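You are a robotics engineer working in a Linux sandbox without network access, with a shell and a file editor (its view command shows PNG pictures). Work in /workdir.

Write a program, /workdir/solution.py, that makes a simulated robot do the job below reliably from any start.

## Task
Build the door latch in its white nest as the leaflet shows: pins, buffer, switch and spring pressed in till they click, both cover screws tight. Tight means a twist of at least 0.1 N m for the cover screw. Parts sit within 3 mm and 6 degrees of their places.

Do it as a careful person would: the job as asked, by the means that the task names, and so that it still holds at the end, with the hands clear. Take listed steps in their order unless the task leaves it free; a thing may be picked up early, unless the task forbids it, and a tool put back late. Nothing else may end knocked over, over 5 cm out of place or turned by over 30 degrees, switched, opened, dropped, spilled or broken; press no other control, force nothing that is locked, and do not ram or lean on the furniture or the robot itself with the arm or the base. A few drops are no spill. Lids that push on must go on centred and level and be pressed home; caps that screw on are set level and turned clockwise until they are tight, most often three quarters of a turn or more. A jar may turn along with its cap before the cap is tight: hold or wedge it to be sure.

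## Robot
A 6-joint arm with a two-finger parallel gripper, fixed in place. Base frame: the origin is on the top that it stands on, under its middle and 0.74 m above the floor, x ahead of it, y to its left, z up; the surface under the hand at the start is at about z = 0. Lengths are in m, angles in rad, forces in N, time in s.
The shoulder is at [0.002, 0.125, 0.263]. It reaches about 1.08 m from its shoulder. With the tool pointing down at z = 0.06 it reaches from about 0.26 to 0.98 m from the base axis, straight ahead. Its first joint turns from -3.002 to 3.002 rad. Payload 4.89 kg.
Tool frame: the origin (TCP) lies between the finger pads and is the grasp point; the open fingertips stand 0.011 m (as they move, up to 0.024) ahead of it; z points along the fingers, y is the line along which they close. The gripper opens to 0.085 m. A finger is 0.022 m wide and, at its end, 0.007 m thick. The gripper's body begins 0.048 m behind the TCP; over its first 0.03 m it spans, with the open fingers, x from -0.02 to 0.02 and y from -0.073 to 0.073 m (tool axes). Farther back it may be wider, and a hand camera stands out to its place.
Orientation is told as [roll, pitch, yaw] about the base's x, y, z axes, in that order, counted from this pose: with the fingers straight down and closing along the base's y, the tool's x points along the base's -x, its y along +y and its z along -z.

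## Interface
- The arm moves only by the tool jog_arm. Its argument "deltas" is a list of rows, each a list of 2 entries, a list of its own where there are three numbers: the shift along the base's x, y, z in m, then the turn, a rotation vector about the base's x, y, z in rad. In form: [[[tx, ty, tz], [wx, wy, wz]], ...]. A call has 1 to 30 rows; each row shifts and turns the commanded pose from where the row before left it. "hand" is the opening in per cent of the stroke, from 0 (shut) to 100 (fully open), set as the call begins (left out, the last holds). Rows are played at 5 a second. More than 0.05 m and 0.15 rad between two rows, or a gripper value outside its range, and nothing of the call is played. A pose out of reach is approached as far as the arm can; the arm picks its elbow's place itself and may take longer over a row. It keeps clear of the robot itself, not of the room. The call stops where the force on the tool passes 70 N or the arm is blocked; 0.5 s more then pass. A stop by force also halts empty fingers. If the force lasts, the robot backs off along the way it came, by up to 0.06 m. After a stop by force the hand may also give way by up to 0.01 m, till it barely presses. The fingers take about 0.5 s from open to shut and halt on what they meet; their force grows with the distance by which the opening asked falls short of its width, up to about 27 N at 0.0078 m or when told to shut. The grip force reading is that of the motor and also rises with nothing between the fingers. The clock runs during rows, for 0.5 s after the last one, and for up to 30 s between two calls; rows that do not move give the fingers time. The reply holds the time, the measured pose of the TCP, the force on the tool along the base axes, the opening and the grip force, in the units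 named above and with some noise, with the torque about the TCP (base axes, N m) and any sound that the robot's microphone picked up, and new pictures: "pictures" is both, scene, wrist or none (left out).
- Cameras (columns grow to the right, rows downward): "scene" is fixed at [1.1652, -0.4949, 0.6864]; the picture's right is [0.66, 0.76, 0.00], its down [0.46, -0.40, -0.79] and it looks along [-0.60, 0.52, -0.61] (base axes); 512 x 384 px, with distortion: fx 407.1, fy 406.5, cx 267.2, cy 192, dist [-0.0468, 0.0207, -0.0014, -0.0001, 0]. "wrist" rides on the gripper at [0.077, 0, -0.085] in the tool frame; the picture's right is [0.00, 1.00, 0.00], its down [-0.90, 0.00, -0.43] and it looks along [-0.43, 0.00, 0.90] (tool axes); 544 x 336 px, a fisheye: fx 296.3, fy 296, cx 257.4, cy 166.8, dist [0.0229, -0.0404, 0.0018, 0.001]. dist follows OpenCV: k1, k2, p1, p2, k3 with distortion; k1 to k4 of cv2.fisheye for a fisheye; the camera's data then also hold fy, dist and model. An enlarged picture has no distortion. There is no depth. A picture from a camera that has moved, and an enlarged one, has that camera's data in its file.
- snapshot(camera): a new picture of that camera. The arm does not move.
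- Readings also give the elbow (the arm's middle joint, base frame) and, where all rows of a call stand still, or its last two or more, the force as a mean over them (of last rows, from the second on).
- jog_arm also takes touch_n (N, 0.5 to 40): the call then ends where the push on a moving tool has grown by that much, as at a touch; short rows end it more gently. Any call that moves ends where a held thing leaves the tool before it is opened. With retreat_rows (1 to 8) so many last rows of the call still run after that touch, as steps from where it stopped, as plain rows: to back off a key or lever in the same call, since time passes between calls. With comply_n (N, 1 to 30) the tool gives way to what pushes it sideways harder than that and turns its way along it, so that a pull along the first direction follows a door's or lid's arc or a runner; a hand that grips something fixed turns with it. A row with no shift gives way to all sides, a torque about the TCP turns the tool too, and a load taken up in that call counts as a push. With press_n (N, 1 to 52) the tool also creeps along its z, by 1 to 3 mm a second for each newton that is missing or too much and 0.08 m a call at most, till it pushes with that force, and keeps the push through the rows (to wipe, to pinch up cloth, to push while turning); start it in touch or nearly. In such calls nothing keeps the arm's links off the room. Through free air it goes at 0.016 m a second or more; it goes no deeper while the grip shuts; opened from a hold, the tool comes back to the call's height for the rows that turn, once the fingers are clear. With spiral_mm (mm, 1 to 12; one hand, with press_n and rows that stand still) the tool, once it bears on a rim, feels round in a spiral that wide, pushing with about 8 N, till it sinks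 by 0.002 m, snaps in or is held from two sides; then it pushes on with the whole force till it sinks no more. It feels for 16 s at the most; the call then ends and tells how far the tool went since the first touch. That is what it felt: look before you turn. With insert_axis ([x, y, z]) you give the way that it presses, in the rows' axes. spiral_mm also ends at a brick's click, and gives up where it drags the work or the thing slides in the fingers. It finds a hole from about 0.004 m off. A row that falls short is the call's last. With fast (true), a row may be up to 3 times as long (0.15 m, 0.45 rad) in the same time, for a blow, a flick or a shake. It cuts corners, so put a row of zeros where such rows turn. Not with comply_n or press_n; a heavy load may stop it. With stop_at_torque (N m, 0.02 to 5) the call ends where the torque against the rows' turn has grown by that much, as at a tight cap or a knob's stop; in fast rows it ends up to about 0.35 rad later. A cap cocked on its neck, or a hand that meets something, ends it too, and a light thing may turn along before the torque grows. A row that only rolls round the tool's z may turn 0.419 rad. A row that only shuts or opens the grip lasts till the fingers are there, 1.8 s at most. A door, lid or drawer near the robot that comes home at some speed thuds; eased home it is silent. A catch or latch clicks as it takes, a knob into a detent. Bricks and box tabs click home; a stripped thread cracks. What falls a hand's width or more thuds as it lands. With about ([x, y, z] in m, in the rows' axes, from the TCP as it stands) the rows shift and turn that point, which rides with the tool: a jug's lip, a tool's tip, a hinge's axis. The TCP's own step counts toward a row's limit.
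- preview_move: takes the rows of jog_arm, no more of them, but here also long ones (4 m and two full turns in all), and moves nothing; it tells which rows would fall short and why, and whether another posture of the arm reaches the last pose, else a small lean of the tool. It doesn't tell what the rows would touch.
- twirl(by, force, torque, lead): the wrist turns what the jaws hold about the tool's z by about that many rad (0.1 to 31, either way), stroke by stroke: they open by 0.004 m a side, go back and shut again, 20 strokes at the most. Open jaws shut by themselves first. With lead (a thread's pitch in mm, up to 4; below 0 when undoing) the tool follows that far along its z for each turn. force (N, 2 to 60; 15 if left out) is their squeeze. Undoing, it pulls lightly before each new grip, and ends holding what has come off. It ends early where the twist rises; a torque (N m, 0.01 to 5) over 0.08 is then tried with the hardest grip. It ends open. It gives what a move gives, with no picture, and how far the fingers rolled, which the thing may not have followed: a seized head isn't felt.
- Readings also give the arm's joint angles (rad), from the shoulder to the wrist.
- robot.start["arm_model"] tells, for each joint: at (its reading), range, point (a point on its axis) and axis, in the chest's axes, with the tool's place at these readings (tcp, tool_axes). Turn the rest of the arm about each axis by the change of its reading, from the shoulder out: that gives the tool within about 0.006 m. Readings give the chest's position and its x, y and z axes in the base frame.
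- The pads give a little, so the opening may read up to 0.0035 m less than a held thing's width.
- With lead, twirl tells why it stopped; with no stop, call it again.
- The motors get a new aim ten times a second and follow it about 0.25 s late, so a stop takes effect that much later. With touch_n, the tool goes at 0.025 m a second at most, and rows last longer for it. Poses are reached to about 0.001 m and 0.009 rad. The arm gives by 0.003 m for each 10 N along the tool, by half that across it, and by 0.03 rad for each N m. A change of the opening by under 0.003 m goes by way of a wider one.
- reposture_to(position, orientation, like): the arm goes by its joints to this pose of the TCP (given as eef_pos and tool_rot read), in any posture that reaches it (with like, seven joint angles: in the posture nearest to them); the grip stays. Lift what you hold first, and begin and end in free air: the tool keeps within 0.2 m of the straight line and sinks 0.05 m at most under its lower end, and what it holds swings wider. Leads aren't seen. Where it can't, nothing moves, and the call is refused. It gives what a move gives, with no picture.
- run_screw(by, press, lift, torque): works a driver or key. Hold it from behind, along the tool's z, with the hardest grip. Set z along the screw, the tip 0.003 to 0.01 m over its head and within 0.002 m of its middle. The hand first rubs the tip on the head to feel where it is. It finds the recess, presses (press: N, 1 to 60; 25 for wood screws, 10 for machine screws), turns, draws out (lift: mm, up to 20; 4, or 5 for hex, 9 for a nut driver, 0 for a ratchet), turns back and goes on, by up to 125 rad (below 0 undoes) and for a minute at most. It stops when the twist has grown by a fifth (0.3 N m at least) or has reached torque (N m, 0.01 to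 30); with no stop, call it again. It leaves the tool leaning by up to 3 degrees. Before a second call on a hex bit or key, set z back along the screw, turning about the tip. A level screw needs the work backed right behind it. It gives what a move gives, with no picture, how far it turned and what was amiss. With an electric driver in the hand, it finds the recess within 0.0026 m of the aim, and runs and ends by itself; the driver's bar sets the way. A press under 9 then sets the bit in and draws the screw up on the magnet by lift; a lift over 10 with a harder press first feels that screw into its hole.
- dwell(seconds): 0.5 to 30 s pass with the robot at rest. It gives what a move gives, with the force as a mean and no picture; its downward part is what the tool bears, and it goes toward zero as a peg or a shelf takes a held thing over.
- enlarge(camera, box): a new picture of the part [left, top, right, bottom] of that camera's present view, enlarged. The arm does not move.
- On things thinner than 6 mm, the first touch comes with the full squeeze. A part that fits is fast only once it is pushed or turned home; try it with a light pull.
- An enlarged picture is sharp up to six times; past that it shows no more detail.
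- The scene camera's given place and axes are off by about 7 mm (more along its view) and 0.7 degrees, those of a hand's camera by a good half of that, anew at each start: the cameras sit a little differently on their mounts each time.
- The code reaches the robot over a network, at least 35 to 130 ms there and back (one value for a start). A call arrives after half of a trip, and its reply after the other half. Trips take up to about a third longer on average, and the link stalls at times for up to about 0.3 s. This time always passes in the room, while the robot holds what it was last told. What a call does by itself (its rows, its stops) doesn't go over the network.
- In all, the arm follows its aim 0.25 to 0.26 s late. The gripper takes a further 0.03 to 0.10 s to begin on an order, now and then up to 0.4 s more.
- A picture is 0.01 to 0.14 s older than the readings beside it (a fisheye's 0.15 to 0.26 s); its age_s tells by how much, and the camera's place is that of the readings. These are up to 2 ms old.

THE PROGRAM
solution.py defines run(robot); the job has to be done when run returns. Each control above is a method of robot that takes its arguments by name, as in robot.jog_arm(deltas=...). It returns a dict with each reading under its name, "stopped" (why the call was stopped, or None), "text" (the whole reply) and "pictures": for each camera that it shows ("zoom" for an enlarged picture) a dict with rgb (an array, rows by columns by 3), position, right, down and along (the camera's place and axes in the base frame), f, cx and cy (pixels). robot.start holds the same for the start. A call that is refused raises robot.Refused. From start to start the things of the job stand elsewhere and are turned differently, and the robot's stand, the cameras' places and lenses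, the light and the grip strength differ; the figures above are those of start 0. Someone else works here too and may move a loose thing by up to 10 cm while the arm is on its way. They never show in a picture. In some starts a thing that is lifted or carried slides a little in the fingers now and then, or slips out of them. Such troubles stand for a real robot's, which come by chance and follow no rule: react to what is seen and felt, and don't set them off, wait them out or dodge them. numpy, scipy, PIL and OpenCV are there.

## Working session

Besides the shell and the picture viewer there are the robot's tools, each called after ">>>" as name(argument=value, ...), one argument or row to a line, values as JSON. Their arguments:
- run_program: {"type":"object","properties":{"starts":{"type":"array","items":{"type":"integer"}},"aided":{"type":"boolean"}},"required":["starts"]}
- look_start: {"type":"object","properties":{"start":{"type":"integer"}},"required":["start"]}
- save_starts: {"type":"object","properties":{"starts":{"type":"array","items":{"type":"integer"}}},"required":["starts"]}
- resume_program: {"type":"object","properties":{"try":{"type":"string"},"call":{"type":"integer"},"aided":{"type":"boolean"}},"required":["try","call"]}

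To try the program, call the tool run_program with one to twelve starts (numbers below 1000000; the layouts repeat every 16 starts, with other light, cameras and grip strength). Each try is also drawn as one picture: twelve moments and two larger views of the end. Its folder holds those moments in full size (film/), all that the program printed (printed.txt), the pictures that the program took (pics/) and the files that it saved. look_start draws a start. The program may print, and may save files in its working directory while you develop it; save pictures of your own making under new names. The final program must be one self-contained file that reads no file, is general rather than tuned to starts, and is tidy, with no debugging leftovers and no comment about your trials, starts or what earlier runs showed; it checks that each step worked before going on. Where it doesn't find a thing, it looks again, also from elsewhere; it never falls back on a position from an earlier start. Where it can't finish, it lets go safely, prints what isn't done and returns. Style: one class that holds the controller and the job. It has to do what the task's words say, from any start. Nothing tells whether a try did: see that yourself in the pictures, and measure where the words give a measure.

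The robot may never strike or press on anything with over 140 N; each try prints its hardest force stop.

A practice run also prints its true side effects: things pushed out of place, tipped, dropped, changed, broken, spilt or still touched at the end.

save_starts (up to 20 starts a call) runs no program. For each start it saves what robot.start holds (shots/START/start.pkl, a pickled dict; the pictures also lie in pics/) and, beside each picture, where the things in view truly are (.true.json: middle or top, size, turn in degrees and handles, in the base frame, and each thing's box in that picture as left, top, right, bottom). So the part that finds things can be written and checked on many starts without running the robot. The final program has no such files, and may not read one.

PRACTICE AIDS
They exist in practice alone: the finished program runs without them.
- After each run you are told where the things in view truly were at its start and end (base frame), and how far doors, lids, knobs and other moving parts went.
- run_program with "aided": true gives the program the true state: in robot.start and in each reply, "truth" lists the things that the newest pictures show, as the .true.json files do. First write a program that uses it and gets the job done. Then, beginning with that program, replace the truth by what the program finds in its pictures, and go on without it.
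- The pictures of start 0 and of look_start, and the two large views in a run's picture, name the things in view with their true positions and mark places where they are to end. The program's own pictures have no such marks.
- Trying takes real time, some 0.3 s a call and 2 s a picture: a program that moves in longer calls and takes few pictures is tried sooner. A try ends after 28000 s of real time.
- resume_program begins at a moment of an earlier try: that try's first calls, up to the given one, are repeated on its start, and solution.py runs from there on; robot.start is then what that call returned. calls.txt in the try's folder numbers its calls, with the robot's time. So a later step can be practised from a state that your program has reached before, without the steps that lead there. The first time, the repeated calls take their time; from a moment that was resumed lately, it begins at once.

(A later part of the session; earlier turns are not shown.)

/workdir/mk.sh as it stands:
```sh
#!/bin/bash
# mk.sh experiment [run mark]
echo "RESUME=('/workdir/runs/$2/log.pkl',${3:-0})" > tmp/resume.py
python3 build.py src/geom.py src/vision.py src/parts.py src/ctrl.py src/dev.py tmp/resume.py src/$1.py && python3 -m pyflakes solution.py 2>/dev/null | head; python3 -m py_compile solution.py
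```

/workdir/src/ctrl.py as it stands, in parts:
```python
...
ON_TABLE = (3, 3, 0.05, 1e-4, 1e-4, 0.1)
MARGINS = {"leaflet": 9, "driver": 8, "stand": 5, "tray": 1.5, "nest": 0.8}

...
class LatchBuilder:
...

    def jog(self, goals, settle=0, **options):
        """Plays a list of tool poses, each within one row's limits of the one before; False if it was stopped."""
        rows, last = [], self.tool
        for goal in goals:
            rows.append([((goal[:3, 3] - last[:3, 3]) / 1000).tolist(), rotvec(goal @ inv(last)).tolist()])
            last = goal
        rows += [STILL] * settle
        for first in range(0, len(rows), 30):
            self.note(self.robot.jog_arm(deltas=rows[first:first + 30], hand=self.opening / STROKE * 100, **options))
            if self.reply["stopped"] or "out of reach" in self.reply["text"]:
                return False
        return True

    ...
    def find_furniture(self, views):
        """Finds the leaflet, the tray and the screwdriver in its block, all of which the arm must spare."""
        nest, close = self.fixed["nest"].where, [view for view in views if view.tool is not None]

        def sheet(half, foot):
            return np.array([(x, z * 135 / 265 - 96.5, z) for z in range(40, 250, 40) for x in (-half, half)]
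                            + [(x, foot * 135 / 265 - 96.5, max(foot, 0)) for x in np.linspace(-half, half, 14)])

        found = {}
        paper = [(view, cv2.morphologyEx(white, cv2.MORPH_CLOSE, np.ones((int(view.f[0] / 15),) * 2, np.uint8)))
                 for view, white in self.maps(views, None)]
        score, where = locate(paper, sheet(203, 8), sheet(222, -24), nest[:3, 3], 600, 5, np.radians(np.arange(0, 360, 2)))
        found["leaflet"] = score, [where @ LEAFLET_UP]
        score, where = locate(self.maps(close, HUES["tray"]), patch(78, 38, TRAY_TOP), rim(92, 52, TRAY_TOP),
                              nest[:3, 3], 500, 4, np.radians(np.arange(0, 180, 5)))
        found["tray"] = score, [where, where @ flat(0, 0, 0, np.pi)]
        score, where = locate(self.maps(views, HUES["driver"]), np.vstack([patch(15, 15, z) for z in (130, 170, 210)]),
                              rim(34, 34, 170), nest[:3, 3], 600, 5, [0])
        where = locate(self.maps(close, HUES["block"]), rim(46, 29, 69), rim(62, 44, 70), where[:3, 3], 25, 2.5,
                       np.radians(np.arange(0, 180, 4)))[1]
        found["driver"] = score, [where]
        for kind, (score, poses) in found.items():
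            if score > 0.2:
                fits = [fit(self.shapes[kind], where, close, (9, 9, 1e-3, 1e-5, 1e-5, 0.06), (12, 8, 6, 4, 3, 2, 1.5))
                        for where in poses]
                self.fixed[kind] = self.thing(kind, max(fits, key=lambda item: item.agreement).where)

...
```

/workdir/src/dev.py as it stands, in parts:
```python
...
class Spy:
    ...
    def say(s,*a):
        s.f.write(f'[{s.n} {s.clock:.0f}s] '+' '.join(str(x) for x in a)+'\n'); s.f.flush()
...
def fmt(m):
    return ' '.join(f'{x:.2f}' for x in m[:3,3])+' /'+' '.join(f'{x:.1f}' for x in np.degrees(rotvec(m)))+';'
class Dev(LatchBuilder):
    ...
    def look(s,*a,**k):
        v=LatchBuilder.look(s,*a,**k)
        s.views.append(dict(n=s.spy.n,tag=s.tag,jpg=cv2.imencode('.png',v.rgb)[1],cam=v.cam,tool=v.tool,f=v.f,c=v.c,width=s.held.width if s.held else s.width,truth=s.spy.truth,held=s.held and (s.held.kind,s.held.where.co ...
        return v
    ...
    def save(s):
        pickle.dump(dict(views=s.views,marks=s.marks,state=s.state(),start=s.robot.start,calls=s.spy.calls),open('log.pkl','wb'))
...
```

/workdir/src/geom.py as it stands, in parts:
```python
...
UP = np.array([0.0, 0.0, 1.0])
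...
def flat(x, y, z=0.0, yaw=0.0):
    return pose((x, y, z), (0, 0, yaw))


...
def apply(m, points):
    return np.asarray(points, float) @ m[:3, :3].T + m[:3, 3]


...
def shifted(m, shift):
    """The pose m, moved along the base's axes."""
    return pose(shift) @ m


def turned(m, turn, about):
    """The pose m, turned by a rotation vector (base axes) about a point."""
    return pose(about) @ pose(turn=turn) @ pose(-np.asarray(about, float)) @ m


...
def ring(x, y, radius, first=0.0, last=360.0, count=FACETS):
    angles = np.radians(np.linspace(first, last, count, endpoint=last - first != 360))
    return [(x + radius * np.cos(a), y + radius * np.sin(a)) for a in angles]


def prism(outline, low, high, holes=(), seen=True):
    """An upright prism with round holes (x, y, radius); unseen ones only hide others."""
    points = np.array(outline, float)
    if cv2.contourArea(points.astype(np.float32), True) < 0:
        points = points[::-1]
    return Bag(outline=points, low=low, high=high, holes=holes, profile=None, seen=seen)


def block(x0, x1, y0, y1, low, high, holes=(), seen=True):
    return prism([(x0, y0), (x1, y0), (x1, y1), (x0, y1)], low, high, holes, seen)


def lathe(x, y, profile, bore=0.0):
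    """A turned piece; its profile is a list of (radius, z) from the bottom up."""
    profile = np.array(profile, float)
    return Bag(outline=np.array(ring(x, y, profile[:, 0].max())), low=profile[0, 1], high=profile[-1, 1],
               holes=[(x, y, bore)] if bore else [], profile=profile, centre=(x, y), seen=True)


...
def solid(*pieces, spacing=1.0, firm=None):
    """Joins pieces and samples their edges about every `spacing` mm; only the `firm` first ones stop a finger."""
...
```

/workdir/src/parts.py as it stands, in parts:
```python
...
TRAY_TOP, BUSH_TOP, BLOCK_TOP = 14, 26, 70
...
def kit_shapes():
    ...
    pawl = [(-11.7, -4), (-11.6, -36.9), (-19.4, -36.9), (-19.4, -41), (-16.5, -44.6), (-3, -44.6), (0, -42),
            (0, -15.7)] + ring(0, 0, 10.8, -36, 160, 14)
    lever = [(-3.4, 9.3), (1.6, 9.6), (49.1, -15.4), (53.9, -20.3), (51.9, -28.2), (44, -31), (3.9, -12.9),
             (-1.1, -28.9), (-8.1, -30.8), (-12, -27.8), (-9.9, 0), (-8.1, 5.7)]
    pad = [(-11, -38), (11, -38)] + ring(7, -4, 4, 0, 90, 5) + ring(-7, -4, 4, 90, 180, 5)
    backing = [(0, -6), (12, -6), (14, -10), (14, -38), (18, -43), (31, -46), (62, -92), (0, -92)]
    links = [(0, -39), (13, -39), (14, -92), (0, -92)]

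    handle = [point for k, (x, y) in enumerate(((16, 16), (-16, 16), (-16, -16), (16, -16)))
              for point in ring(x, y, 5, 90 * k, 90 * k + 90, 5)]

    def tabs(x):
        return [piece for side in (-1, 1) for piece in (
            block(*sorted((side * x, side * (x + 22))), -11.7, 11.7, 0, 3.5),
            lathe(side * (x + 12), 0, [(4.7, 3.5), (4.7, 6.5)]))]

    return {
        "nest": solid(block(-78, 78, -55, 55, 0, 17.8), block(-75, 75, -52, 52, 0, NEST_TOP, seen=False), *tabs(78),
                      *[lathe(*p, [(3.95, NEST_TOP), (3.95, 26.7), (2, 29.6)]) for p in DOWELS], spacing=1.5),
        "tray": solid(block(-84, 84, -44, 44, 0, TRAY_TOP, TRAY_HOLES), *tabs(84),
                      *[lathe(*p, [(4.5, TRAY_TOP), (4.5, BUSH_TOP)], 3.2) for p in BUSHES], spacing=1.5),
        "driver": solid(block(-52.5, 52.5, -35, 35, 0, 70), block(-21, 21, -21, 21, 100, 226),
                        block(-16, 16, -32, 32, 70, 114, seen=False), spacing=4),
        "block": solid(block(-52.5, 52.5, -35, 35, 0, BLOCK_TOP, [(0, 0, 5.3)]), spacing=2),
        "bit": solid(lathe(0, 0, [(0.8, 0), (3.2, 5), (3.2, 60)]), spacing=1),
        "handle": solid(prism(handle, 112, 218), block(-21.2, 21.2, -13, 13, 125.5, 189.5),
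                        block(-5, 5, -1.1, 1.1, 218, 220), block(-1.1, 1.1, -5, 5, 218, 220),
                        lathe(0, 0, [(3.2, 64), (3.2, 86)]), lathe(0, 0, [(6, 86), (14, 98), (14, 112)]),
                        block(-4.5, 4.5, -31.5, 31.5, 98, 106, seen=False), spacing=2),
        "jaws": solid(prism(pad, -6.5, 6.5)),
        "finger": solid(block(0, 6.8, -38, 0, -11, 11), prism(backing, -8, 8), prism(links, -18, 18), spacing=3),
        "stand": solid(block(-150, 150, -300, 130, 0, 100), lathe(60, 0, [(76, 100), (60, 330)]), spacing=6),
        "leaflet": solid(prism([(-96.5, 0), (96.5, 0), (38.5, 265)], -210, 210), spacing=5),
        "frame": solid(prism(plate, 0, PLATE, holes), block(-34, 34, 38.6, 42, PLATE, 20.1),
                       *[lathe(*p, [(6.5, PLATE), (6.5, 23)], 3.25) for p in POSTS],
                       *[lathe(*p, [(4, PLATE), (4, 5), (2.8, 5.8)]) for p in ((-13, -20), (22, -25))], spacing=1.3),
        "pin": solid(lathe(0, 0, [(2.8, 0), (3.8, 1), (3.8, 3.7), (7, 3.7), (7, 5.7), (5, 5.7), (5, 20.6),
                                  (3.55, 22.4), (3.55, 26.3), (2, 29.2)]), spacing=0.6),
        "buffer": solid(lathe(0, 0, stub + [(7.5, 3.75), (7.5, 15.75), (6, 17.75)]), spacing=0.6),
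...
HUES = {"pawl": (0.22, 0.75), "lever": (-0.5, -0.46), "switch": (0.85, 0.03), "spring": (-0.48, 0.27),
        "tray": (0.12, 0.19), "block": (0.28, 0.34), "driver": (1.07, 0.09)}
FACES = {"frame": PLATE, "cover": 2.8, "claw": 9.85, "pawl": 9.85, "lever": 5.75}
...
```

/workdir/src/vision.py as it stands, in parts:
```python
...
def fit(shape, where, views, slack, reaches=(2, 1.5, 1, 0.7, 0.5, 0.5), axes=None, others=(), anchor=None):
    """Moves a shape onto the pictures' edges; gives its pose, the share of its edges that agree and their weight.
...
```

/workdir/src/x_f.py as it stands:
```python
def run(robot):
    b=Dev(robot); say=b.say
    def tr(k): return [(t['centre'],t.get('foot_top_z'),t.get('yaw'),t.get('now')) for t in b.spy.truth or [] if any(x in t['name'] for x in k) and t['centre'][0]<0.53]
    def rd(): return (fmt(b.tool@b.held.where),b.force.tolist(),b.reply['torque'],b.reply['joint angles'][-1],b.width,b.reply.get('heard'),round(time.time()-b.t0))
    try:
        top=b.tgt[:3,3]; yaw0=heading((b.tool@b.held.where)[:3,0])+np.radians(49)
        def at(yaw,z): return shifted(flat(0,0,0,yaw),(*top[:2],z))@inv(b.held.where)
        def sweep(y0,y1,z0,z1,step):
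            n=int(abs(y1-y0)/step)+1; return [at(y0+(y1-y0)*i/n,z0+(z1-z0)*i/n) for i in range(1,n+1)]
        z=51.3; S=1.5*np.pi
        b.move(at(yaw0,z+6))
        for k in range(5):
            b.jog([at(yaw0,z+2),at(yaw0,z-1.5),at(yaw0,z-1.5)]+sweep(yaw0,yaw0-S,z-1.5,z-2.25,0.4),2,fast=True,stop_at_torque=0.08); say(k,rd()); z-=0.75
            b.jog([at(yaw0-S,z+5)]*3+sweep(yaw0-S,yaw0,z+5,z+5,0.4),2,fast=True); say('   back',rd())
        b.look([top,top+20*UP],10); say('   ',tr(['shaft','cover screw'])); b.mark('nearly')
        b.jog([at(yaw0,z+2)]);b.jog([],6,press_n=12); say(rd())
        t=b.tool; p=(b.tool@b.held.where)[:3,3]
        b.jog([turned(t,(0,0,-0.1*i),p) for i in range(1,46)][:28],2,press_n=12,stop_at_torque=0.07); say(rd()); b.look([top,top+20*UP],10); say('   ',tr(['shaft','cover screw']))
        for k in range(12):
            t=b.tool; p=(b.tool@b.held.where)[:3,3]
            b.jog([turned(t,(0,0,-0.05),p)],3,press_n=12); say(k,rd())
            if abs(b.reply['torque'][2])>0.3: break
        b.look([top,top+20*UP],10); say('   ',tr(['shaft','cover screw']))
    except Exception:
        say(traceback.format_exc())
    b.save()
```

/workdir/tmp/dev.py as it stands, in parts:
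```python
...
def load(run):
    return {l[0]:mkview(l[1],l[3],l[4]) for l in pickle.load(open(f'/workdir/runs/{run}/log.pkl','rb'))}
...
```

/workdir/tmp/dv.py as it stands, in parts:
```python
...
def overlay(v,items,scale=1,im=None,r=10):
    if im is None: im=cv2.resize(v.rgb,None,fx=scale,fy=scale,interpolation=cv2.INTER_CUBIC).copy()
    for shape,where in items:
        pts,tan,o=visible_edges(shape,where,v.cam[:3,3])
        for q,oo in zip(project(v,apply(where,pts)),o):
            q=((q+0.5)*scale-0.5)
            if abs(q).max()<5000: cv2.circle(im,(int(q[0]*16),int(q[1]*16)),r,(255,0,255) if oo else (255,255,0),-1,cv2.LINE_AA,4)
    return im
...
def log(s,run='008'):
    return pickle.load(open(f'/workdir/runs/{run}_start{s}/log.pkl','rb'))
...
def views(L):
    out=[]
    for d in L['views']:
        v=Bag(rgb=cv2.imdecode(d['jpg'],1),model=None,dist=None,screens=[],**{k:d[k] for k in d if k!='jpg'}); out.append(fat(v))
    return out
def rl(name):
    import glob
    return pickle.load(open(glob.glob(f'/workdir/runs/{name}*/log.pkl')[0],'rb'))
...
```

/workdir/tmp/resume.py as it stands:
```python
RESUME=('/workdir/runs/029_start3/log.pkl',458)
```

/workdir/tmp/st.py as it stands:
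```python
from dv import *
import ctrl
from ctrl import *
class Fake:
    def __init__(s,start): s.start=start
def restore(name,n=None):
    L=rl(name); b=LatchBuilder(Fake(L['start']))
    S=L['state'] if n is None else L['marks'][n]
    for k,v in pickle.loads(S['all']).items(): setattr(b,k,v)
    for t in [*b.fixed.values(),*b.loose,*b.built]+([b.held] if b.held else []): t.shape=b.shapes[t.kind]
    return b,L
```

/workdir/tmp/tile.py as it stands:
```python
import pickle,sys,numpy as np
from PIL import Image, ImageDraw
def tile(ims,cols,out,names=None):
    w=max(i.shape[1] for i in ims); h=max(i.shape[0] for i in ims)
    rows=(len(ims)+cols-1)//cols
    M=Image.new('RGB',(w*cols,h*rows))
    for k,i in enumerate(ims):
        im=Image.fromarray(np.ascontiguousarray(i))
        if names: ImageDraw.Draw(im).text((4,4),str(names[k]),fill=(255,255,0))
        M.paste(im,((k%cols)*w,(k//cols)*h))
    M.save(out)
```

```bash
cd /workdir && python3 - <<'E'
import sys; sys.path.insert(0,'tmp')
from dv import *
L=rl('017'); cmd=None
k0=0
for n,name,k,r in L['calls']:
    if name!='jog_arm': continue
    p=np.array(r['eef_pos'])*1000
    d=np.array([x[0] for x in k['deltas']])*1000
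    last=[x for x in d if np.abs(x).max()>1e-6]
    if cmd is None or r.get('stopped') or 'press_n' in k: cmd=p.copy(); tag='reset'
    else: cmd=cmd+d.sum(0); tag=''
    k0+=1
    if 14<k0<75: print(n,len(d),'sum',d.sum(0).round(1),'last',last[-1].round(1) if last else '-','err',(p-cmd).round(1),tag)
E
```

```text
168 6 sum [ 0.  0. 40.] last [ 0.  0. 10.] err [-0.5  0.5  2.5] 
169 14 sum [-40.4 -84.6  -0.6] last [  0.    0.  -21.9] err [-1.6 -0.3  2.2] 
171 4 sum [  1.3   1.  -12.4] last [ 0.7  0.5 -6.2] err [-0.7  0.1  2. ] 
172 3 sum [-0.9 -0.4  0.1] last [-0.9 -0.4  0.1] err [-0.5 -0.3  2. ] 
173 3 sum [-0.3  0.4  0. ] last [-0.3  0.4  0. ] err [-0.9  0.1  1.8] 
174 3 sum [ 0.4 -0.4  0.1] last [ 0.4 -0.4  0.1] err [-0.3  0.8  1.6] 
175 3 sum [-0.6 -0.6  0.2] last [-0.6 -0.6  0.2] err [-0.2  0.7  2.5] 
176 7 sum [-0.2  0.1 -8.9] last [-0.   0.  -1.8] err [0. 0. 0.] reset
178 3 sum [0 0 0] last - err [0. 0. 0.] reset
180 3 sum [0 0 0] last - err [0.1 0.1 0.5] 
182 6 sum [ 0.  0. 40.] last [ 0.  0. 10.] err [-0.3 -1.2 -1. ] 
184 18 sum [-2.7  7.3 -4.4] last [-0.2  0.6 -0.4] err [-0.1  0.3  0.2] 
185 3 sum [ -0.2  -1.5 -17.2] last [ -0.2  -1.5 -17.2] err [ 0.1  0.1 -0.2] 
186 10 sum [ -0.3   0.3 -18.5] last [-0.   0.  -2.3] err [0. 0. 0.] reset
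187 6 sum [0 0 0] last - err [0. 0. 0.] reset
188 6 sum [ 0.  0. 40.] last [ 0.  0. 10.] err [ 0.2  0.2 -4.8] 
190 18 sum [ 279.7 -155.7    2.5] last [ 21.5 -20.4   0.2] err [-1.9  0.2 -3.4] 
192 21 sum [-7.5 21.7 -1.4] last [-0.5  1.4 -0.1] err [-0.2  0.1 -5. ] 
194 18 sum [ -5.7 -14.2 -19. ] last [-0.5 -1.2 -1.6] err [ 0.3 -0.9 -5.4] 
196 3 sum [ -0.9   0.8 -13.7] last [ -0.9   0.8 -13.7] err [ 0.3 -0.9 -5.2] 
197 8 sum [  0.    0.1 -28.2] last [ 0.   0.  -4.7] err [-0.6 -0.8 -5. ] 
198 3 sum [ 0.8 -0.1 -0.2] last [ 0.8 -0.1 -0.2] err [-0.2 -0.8 -4.9] 
199 3 sum [0 0 0] last - err [-0.1 -0.7 -4.7] 
200 5 sum [ 0.  0. 36.] last [ 0.  0. 12.] err [ 0.3  0.3 -5.2] 
201 26 sum [-189.2  110.5    3. ] last [  0.    0.  -25.4] err [-0.2 -0.1 -5.7] 
203 3 sum [ 1.3  0.4 -7.7] last [ 1.3  0.4 -7.7] err [-0.3  0.6 -5.6] 
204 3 sum [ 0.1 -0.7 -0.1] last [ 0.1 -0.7 -0.1] err [-0.3 -0.3 -5.6] 
205 3 sum [ 0.   0.9 -0. ] last [ 0.   0.9 -0. ] err [-1.1 -0.5 -5.5] 
206 3 sum [ 0.7  0.2 -0.1] last [ 0.7  0.2 -0.1] err [-0.5 -0.5 -5.4] 
207 7 sum [ -0.6   0.1 -11.2] last [-0.1  0.  -2.2] err [ 0.1 -0.4 -3.8] 
208 3 sum [0 0 0] last - err [-0.3  0.2 -4.7] 
209 6 sum [ 0.  0. 40.] last [ 0.  0. 10.] err [-1.  -0.1 -5. ] 
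210 26 sum [ 0.1 -0.4 -3.5] last [ 0.  -0.  -0.2] err [-0.5  0.3 -6. ] 
211 3 sum [ -0.5  -0.4 -15. ] last [ -0.5  -0.4 -15. ] err [-0.5 -0.2 -6. ] 
212 10 sum [  0.    0.4 -18.9] last [ 0.   0.1 -2.4] err [0. 0. 0.] reset
213 6 sum [0 0 0] last - err [0. 0. 0.] reset
214 6 sum [ 0.  0. 40.] last [ 0.  0. 10.] err [ 0.  -0.5 -6.1] 
216 10 sum [-130.6  -94.6   21.3] last [-33.6 -22.1   5.3] err [ 0.1 -2.1 -5.2] 
218 21 sum [-19.4  12.1 -39.3] last [-1.3  0.8 -2.6] err [ 0.2  0.4 -6.1] 
220 3 sum [  0.6  -2.1 -13. ] last [  0.6  -2.1 -13. ] err [-0.3  0.7 -5.7] 
221 3 sum [ 0.5 -0.3 -0.4] last [ 0.5 -0.3 -0.4] err [-0.1  0.2 -5.4] 
222 8 sum [ -0.3   0.5 -28.3] last [-0.   0.1 -4.7] err [-0.7  0.1 -5.2] 
223 3 sum [0 0 0] last - err [-0.7  0.1 -5.3] 
224 5 sum [ 0.  0. 36.] last [ 0.  0. 12.] err [-0.4 -0.4 -5.2] 
225 9 sum [73.1 90.3 27.4] last [ 0.   0.  -1.8] err [-0.   0.  -5.2] 
227 3 sum [-0.7 -0.3 -8. ] last [-0.7 -0.3 -8. ] err [ 0.1 -0.4 -5.8] 
228 3 sum [-0.1  0.4  0.6] last [-0.1  0.4  0.6] err [ 1.1 -0.3 -5.6] 
229 3 sum [-0.9 -0.1 -0.2] last [-0.9 -0.1 -0.2] err [ 0.5 -0.1 -5.8] 
230 3 sum [ 0.6 -0.1  0.2] last [ 0.6 -0.1  0.2] err [ 1.4  0.3 -5.5] 
231 15 sum [ -0.9  -0.4 -31.2] last [-0.1 -0.  -2.4] err [0. 0. 0.] reset
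232 3 sum [0 0 0] last - err [0.  0.  0.1] 
233 6 sum [ 0.  0. 40.] last [ 0.  0. 10.] err [-0.8  0.2 -0.7] 
234 19 sum [ 1.9  0.4 -2.2] last [ 0.1  0.  -0.2] err [ 0.4 -0.3 -0.8] 
235 3 sum [ -1.2   0.5 -15.9] last [ -1.2   0.5 -15.9] err [-0.6  1.1 -0.4] 
236 3 sum [ 0.9 -1.3 -0.4] last [ 0.9 -1.3 -0.4] err [-0.2  0.7 -0.2] 
237 10 sum [ -0.4   0.4 -19.3] last [-0.   0.  -2.4] err [0. 0. 0.] reset
238 6 sum [0 0 0] last - err [0. 0. 0.] reset
239 6 sum [ 0.  0. 40.] last [ 0.  0. 10.] err [-0.4 -1.2 -2.2] 
241 14 sum [-315.2   81.1   10.1] last [-36.7  -5.2   1.3] err [-1.8  0.1 -2.5] 
243 7 sum [-11.1 -10.4 -36.2] last [-11.1 -10.4 -36.2] err [-0.6  0.4 -2. ] 
```

```bash
cd /workdir && python3 - <<'E'
import sys,glob,os; sys.path.insert(0,'tmp')
from dv import *
segs=[]
for f in sorted(glob.glob('runs/01[1-9]*/log.pkl')+glob.glob('runs/02[0-2]*/log.pkl')):
    L=pickle.load(open(f,'rb')); cmd=None; seg=[]
    for n,name,k,r in L.get('calls',[]):
        if name!='jog_arm': continue
        p=np.array(r['eef_pos'])*1000; d=np.array([x[0] for x in k['deltas']])*1000
        rot=np.abs([x[1] for x in k['deltas']]).sum()
        if cmd is None or r.get('stopped') or 'press_n' in k or np.abs(r['ft_force']).max()>4.2:
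            segs.append(seg); seg=[]; cmd=p.copy(); continue
        cmd=cmd+d.sum(0)
        if np.abs(d).sum()>1e-6: seg.append(np.r_[np.abs(d).sum(0).max(),p-cmd])
    segs.append(seg)
A=[]
for s in segs:
    if len(s)>=7:
        s=np.array(s); e=s[:,1:]-np.median(s[:,1:],0)
        A+=[np.r_[s[i,0],e[i-1],e[i]] for i in range(1,len(s))]
A=np.array(A); A=A[np.abs(A[:,1:]).max(1)<3]
for lo,hi in ((0,0.6),(0.6,1.5),(1.5,6),(6,20),(20,50),(50,999)):
    B=A[(A[:,0]>lo)&(A[:,0]<=hi)]
    print(lo,hi,len(B),'sd',B[:,4:].std(0),'corr',[round(np.corrcoef(B[:,1+i],B[:,4+i])[0,1],2) for i in range(3)] if len(B)>3 else '','sd diff',(B[:,4:]-B[:,1:4]).std(0))
E
```

```text
0 0.6 103 sd [0.49 0.36 0.44] corr [np.float64(0.65), np.float64(0.43), np.float64(0.59)] sd diff [0.4  0.39 0.39]
0.6 1.5 175 sd [0.43 0.43 0.55] corr [np.float64(0.53), np.float64(0.51), np.float64(0.66)] sd diff [0.44 0.44 0.45]
1.5 6 20 sd [0.52 0.53 0.49] corr [np.float64(0.59), np.float64(0.8), np.float64(0.51)] sd diff [0.43 0.38 0.59]
6 20 67 sd [0.55 0.47 0.59] corr [np.float64(0.48), np.float64(0.45), np.float64(0.5)] sd diff [0.6  0.52 0.62]
20 50 98 sd [0.45 0.44 0.56] corr [np.float64(0.11), np.float64(0.05), np.float64(0.16)] sd diff [0.71 0.68 0.77]
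50 999 57 sd [0.85 0.78 0.75] corr [np.float64(0.14), np.float64(0.17), np.float64(0.16)] sd diff [0.98 0.86 0.86]
```

```bash
cd /workdir && python3 - <<'E'
s=open('src/ctrl.py').read()
s=s.replace('''    def jog(self, goals, settle=0, **options):
        """Plays a list of tool poses, each within one row's limits of the one before; False if it was stopped."""
        rows, last = [], self.tool
''','''    def jog(self, goals, settle=0, start=None, **options):
        """Plays a list of tool poses, each within one row's limits of the one before; False if it was stopped."""
        rows, last = [], self.tool if start is None else start
''')
open('src/ctrl.py','w').write(s)
s=open('src/x_f.py').read()
s=s.replace("for k in range(5):","for k in range(5):")
s=s.replace(",2,fast=True,stop_at_torque=0.08); say(k,rd()); z-=0.75",",2,fast=True); say(k,rd()); z-=0.75")
s=s.replace("z+5,z+5,0.4),2,fast=True)","z+5,z+5,0.4),2,start=at(yaw0-S,z-1.5),fast=True)")
open('src/x_f.py','w').write(s)
E
./mk.sh x_f 029_start3 458
```

```text
(no output)
```

>>> resume_program(
  try="029_start3",
  call=458,
  aided=true,
)

```text
start 3: the program ran to its end; ended at 903 s after 31 calls; force stops 0; side effects: dl driver power is still touched; picture: runs/032_start3/film.png
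truly, at the start (base frame, m): latch frame middle [0.364, 0.047, 0.012], turned -175.0 degrees; latch claw middle [0.413, 0.166, 0.008], turned -23.0 degrees; latch pawl middle [0.15, 0.338, 0.008], turned -10.0 degrees; release lever middle [0.238, 0.303, 0.01], turned 52.0 degrees; latch cover middle [0.359, 0.342, 0.009], turned 27.0 degrees; pivot pin middle [0.552, 0.155, 0.015], turned 24.0 degrees; pivot pin middle [0.486, 0.451, 0.015], turned 134.0 degrees; rubber buffer middle [0.583, 0.399, 0.009], turned 121.0 degrees; micro switch middle [0.515, 0.376, 0.008], turned -60.0 degrees; pawl spring middle [0.741, 0.145, 0.007], turned -165.0 degrees; cover screw middle [0.788, 0.121, 0.008], turned 6.0 degrees; leaflet middle [0.56, 0.601, 0.133], turned 0.0 degrees
truly, at the end (base frame, m): latch frame middle [0.5, 0.27, 0.032], turned 0.0 degrees; latch claw middle [0.487, 0.262, 0.034], turned 1.0 degrees; latch pawl middle [0.523, 0.263, 0.034], turned -2.0 degrees; release lever middle [0.549, 0.269, 0.046], turned -2.0 degrees; latch cover middle [0.5, 0.279, 0.052], turned 0.0 degrees; pawl spring middle [0.543, 0.256, 0.028], turned 0.0 degrees; cover screw middle [0.448, 0.298, 0.042], turned -11.0 degrees; electric cross screwdriver middle [0.448, 0.298, 0.2], turned -114.0 degrees; way bar (green end pushed in: it drives in; red: o middle [0.443, 0.3, 0.149], slid to 0.005 (shut -0.005, open 0.005); electric cross screwdriver shaft middle [0.448, 0.298, 0.096], turned to 0.1 degrees (shut 0.0, open 360.0); leaflet middle [0.56, 0.601, 0.133], turned 0.0 degrees; tool block middle [0.721, 0.412, 0.035], turned -18.0 degrees
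truly, parts that move: way bar (green end pushed in: it drives in; red: o slides from -5 (shut) to 5 (open) mm: 5 at the start, 5 to 5 on the way, 5 at the end; electric cross screwdriver shaft turns from 0 (shut) to 360 (open) degrees: 0 at the start, 0 to 0.1 on the way, 0.1 at the end
```

```bash
cd /workdir; cat $(ls -d runs/* | tail -1)/trace.txt | cut -c1-200
```

```text
[462 842s] 0 ('447.45 297.95 50.70 /0.2 0.1 153.4;', [-0.6, 0.1, 1.7], [-0.06, 0.05, -0.02], 2.41, 44.8, None, 13)
[463 846s]    back ('447.55 299.85 55.10 /0.2 -0.0 63.6;', [-0.8, 0.5, -3.0], [-0.01, 0.02, 0.02], -2.302, 44.8, None, 17)
[464 850s] 1 ('447.73 297.72 49.90 /0.2 0.0 153.4;', [-0.2, -0.8, 3.0], [-0.01, 0.06, -0.05], 2.407, 44.8, None, 24)
[465 853s]    back ('448.28 297.16 54.50 /-0.1 0.2 63.8;', [0.7, 1.3, -3.7], [0.04, 0.01, 0.07], -2.304, 44.8, None, 29)
[466 857s] 2 ('447.46 298.02 49.30 /0.6 0.4 153.6;', [-0.7, 0.1, 3.3], [-0.12, 0.12, 0.02], 2.407, 44.8, None, 37)
[467 861s]    back ('448.51 298.35 53.40 /0.1 0.1 63.8;', [-0.3, -0.2, -3.1], [0.01, -0.02, -0.03], -2.304, 44.8, None, 42)
[468 865s] 3 ('447.18 297.99 48.50 /0.0 0.2 153.6;', [0.2, -0.1, 3.9], [0.0, 0.0, -0.01], 2.409, 44.8, None, 50)
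[469 869s]    back ('448.08 298.67 52.80 /-0.1 -0.0 63.5;', [-0.8, 0.0, -3.9], [0.0, -0.01, -0.03], -2.299, 44.8, None, 54)
[470 873s] 4 ('447.59 298.02 47.70 /-0.1 -0.2 153.7;', [-0.4, 0.1, 2.5], [-0.01, 0.08, -0.02], 2.403, 44.8, None, 63)
[471 877s]    back ('448.69 298.41 52.10 /0.2 -0.4 63.8;', [0.4, 0.8, -3.4], [-0.02, 0.0, 0.01], -2.309, 44.8, None, 67)
[472 877s]     [([0.448, 0.298, 0.042], [0.034, 0.05], 158.0, None), ([0.448, 0.298, 0.101], None, None, 0.0)]
[472 877s] MARK nearly real 69 cpu 1
[474 880s] ('447.96 298.38 47.90 /0.2 0.1 63.8;', [-0.9, 0.1, 8.5], [-0.06, 0.17, 0.01], -2.307, 44.8, None, 74)
[475 886s]     jog_arm {'press_n': 12, 'stop_at_torque': 0.07} | stopped in row 26: the torque grew by the amount asked; the commanded pose is now the measured one F [-0.5, 0.0, -2.7] w 0.0448
[475 886s] ('447.79 297.33 47.70 /0.0 -0.2 -80.0;', [-0.5, 0.0, -2.7], [0.03, -0.03, 0.01], 0.206, 44.8, None, 86)
[476 886s]     [([0.448, 0.298, 0.042], [0.034, 0.05], 15.0, None), ([0.448, 0.298, 0.096], None, None, 0.0)]
[477 888s] 0 ('447.43 297.46 47.50 /-0.3 -0.1 -83.1;', [-1.2, -0.9, 9.3], [-0.08, 0.23, 0.04], 0.258, 44.8, None, 89)
[478 889s] 1 ('447.51 297.66 47.50 /-0.3 0.1 -85.9;', [-0.5, -0.8, 9.3], [-0.09, 0.17, 0.05], 0.307, 44.8, None, 91)
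[479 890s] 2 ('447.67 297.53 47.50 /-0.1 -0.0 -88.8;', [-0.9, -0.8, 7.7], [-0.07, 0.09, 0.04], 0.356, 44.8, None, 93)
[480 892s] 3 ('447.60 297.50 47.50 /-0.3 -0.0 -91.4;', [0.5, 0.4, 5.9], [-0.06, 0.12, 0.11], 0.405, 44.8, None, 96)
[481 893s] 4 ('447.33 297.52 47.50 /-0.2 0.1 -94.1;', [-0.7, -0.1, 7.4], [0.02, 0.14, 0.06], 0.45, 44.8, None, 98)
[482 894s] 5 ('447.59 297.53 47.30 /-0.1 0.1 -97.1;', [-0.3, 0.5, 9.8], [-0.03, 0.08, 0.1], 0.499, 44.8, None, 101)
[483 896s] 6 ('447.63 297.45 47.30 /-0.1 -0.0 -99.9;', [0.9, -0.4, 8.1], [-0.03, 0.11, 0.12], 0.552, 44.8, None, 104)
[484 897s] 7 ('447.39 297.36 47.30 /-0.2 0.1 -102.7;', [0.1, 0.0, 8.3], [-0.01, 0.14, 0.1], 0.597, 44.8, None, 107)
[485 898s] 8 ('447.36 297.43 47.30 /-0.3 0.0 -105.5;', [-1.1, 0.2, 8.9], [-0.1, 0.07, 0.14], 0.649, 44.8, None, 109)
[486 900s] 9 ('447.54 297.45 47.30 /-0.2 0.1 -108.5;', [-0.9, -0.7, 9.5], [0.0, 0.11, 0.16], 0.698, 44.8, None, 112)
[487 901s] 10 ('447.44 297.57 47.50 /-0.4 -0.2 -111.2;', [-1.4, 0.0, 7.0], [-0.12, 0.16, 0.17], 0.749, 44.8, None, 114)
[488 903s] 11 ('447.38 297.54 47.50 /-0.3 -0.1 -114.0;', [-1.0, 0.0, 9.7], [-0.05, 0.07, 0.2], 0.798, 44.8, None, 117)
[489 903s]     [([0.448, 0.298, 0.042], [0.034, 0.05], -11.0, None), ([0.448, 0.298, 0.096], None, None, 0.1)]
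```

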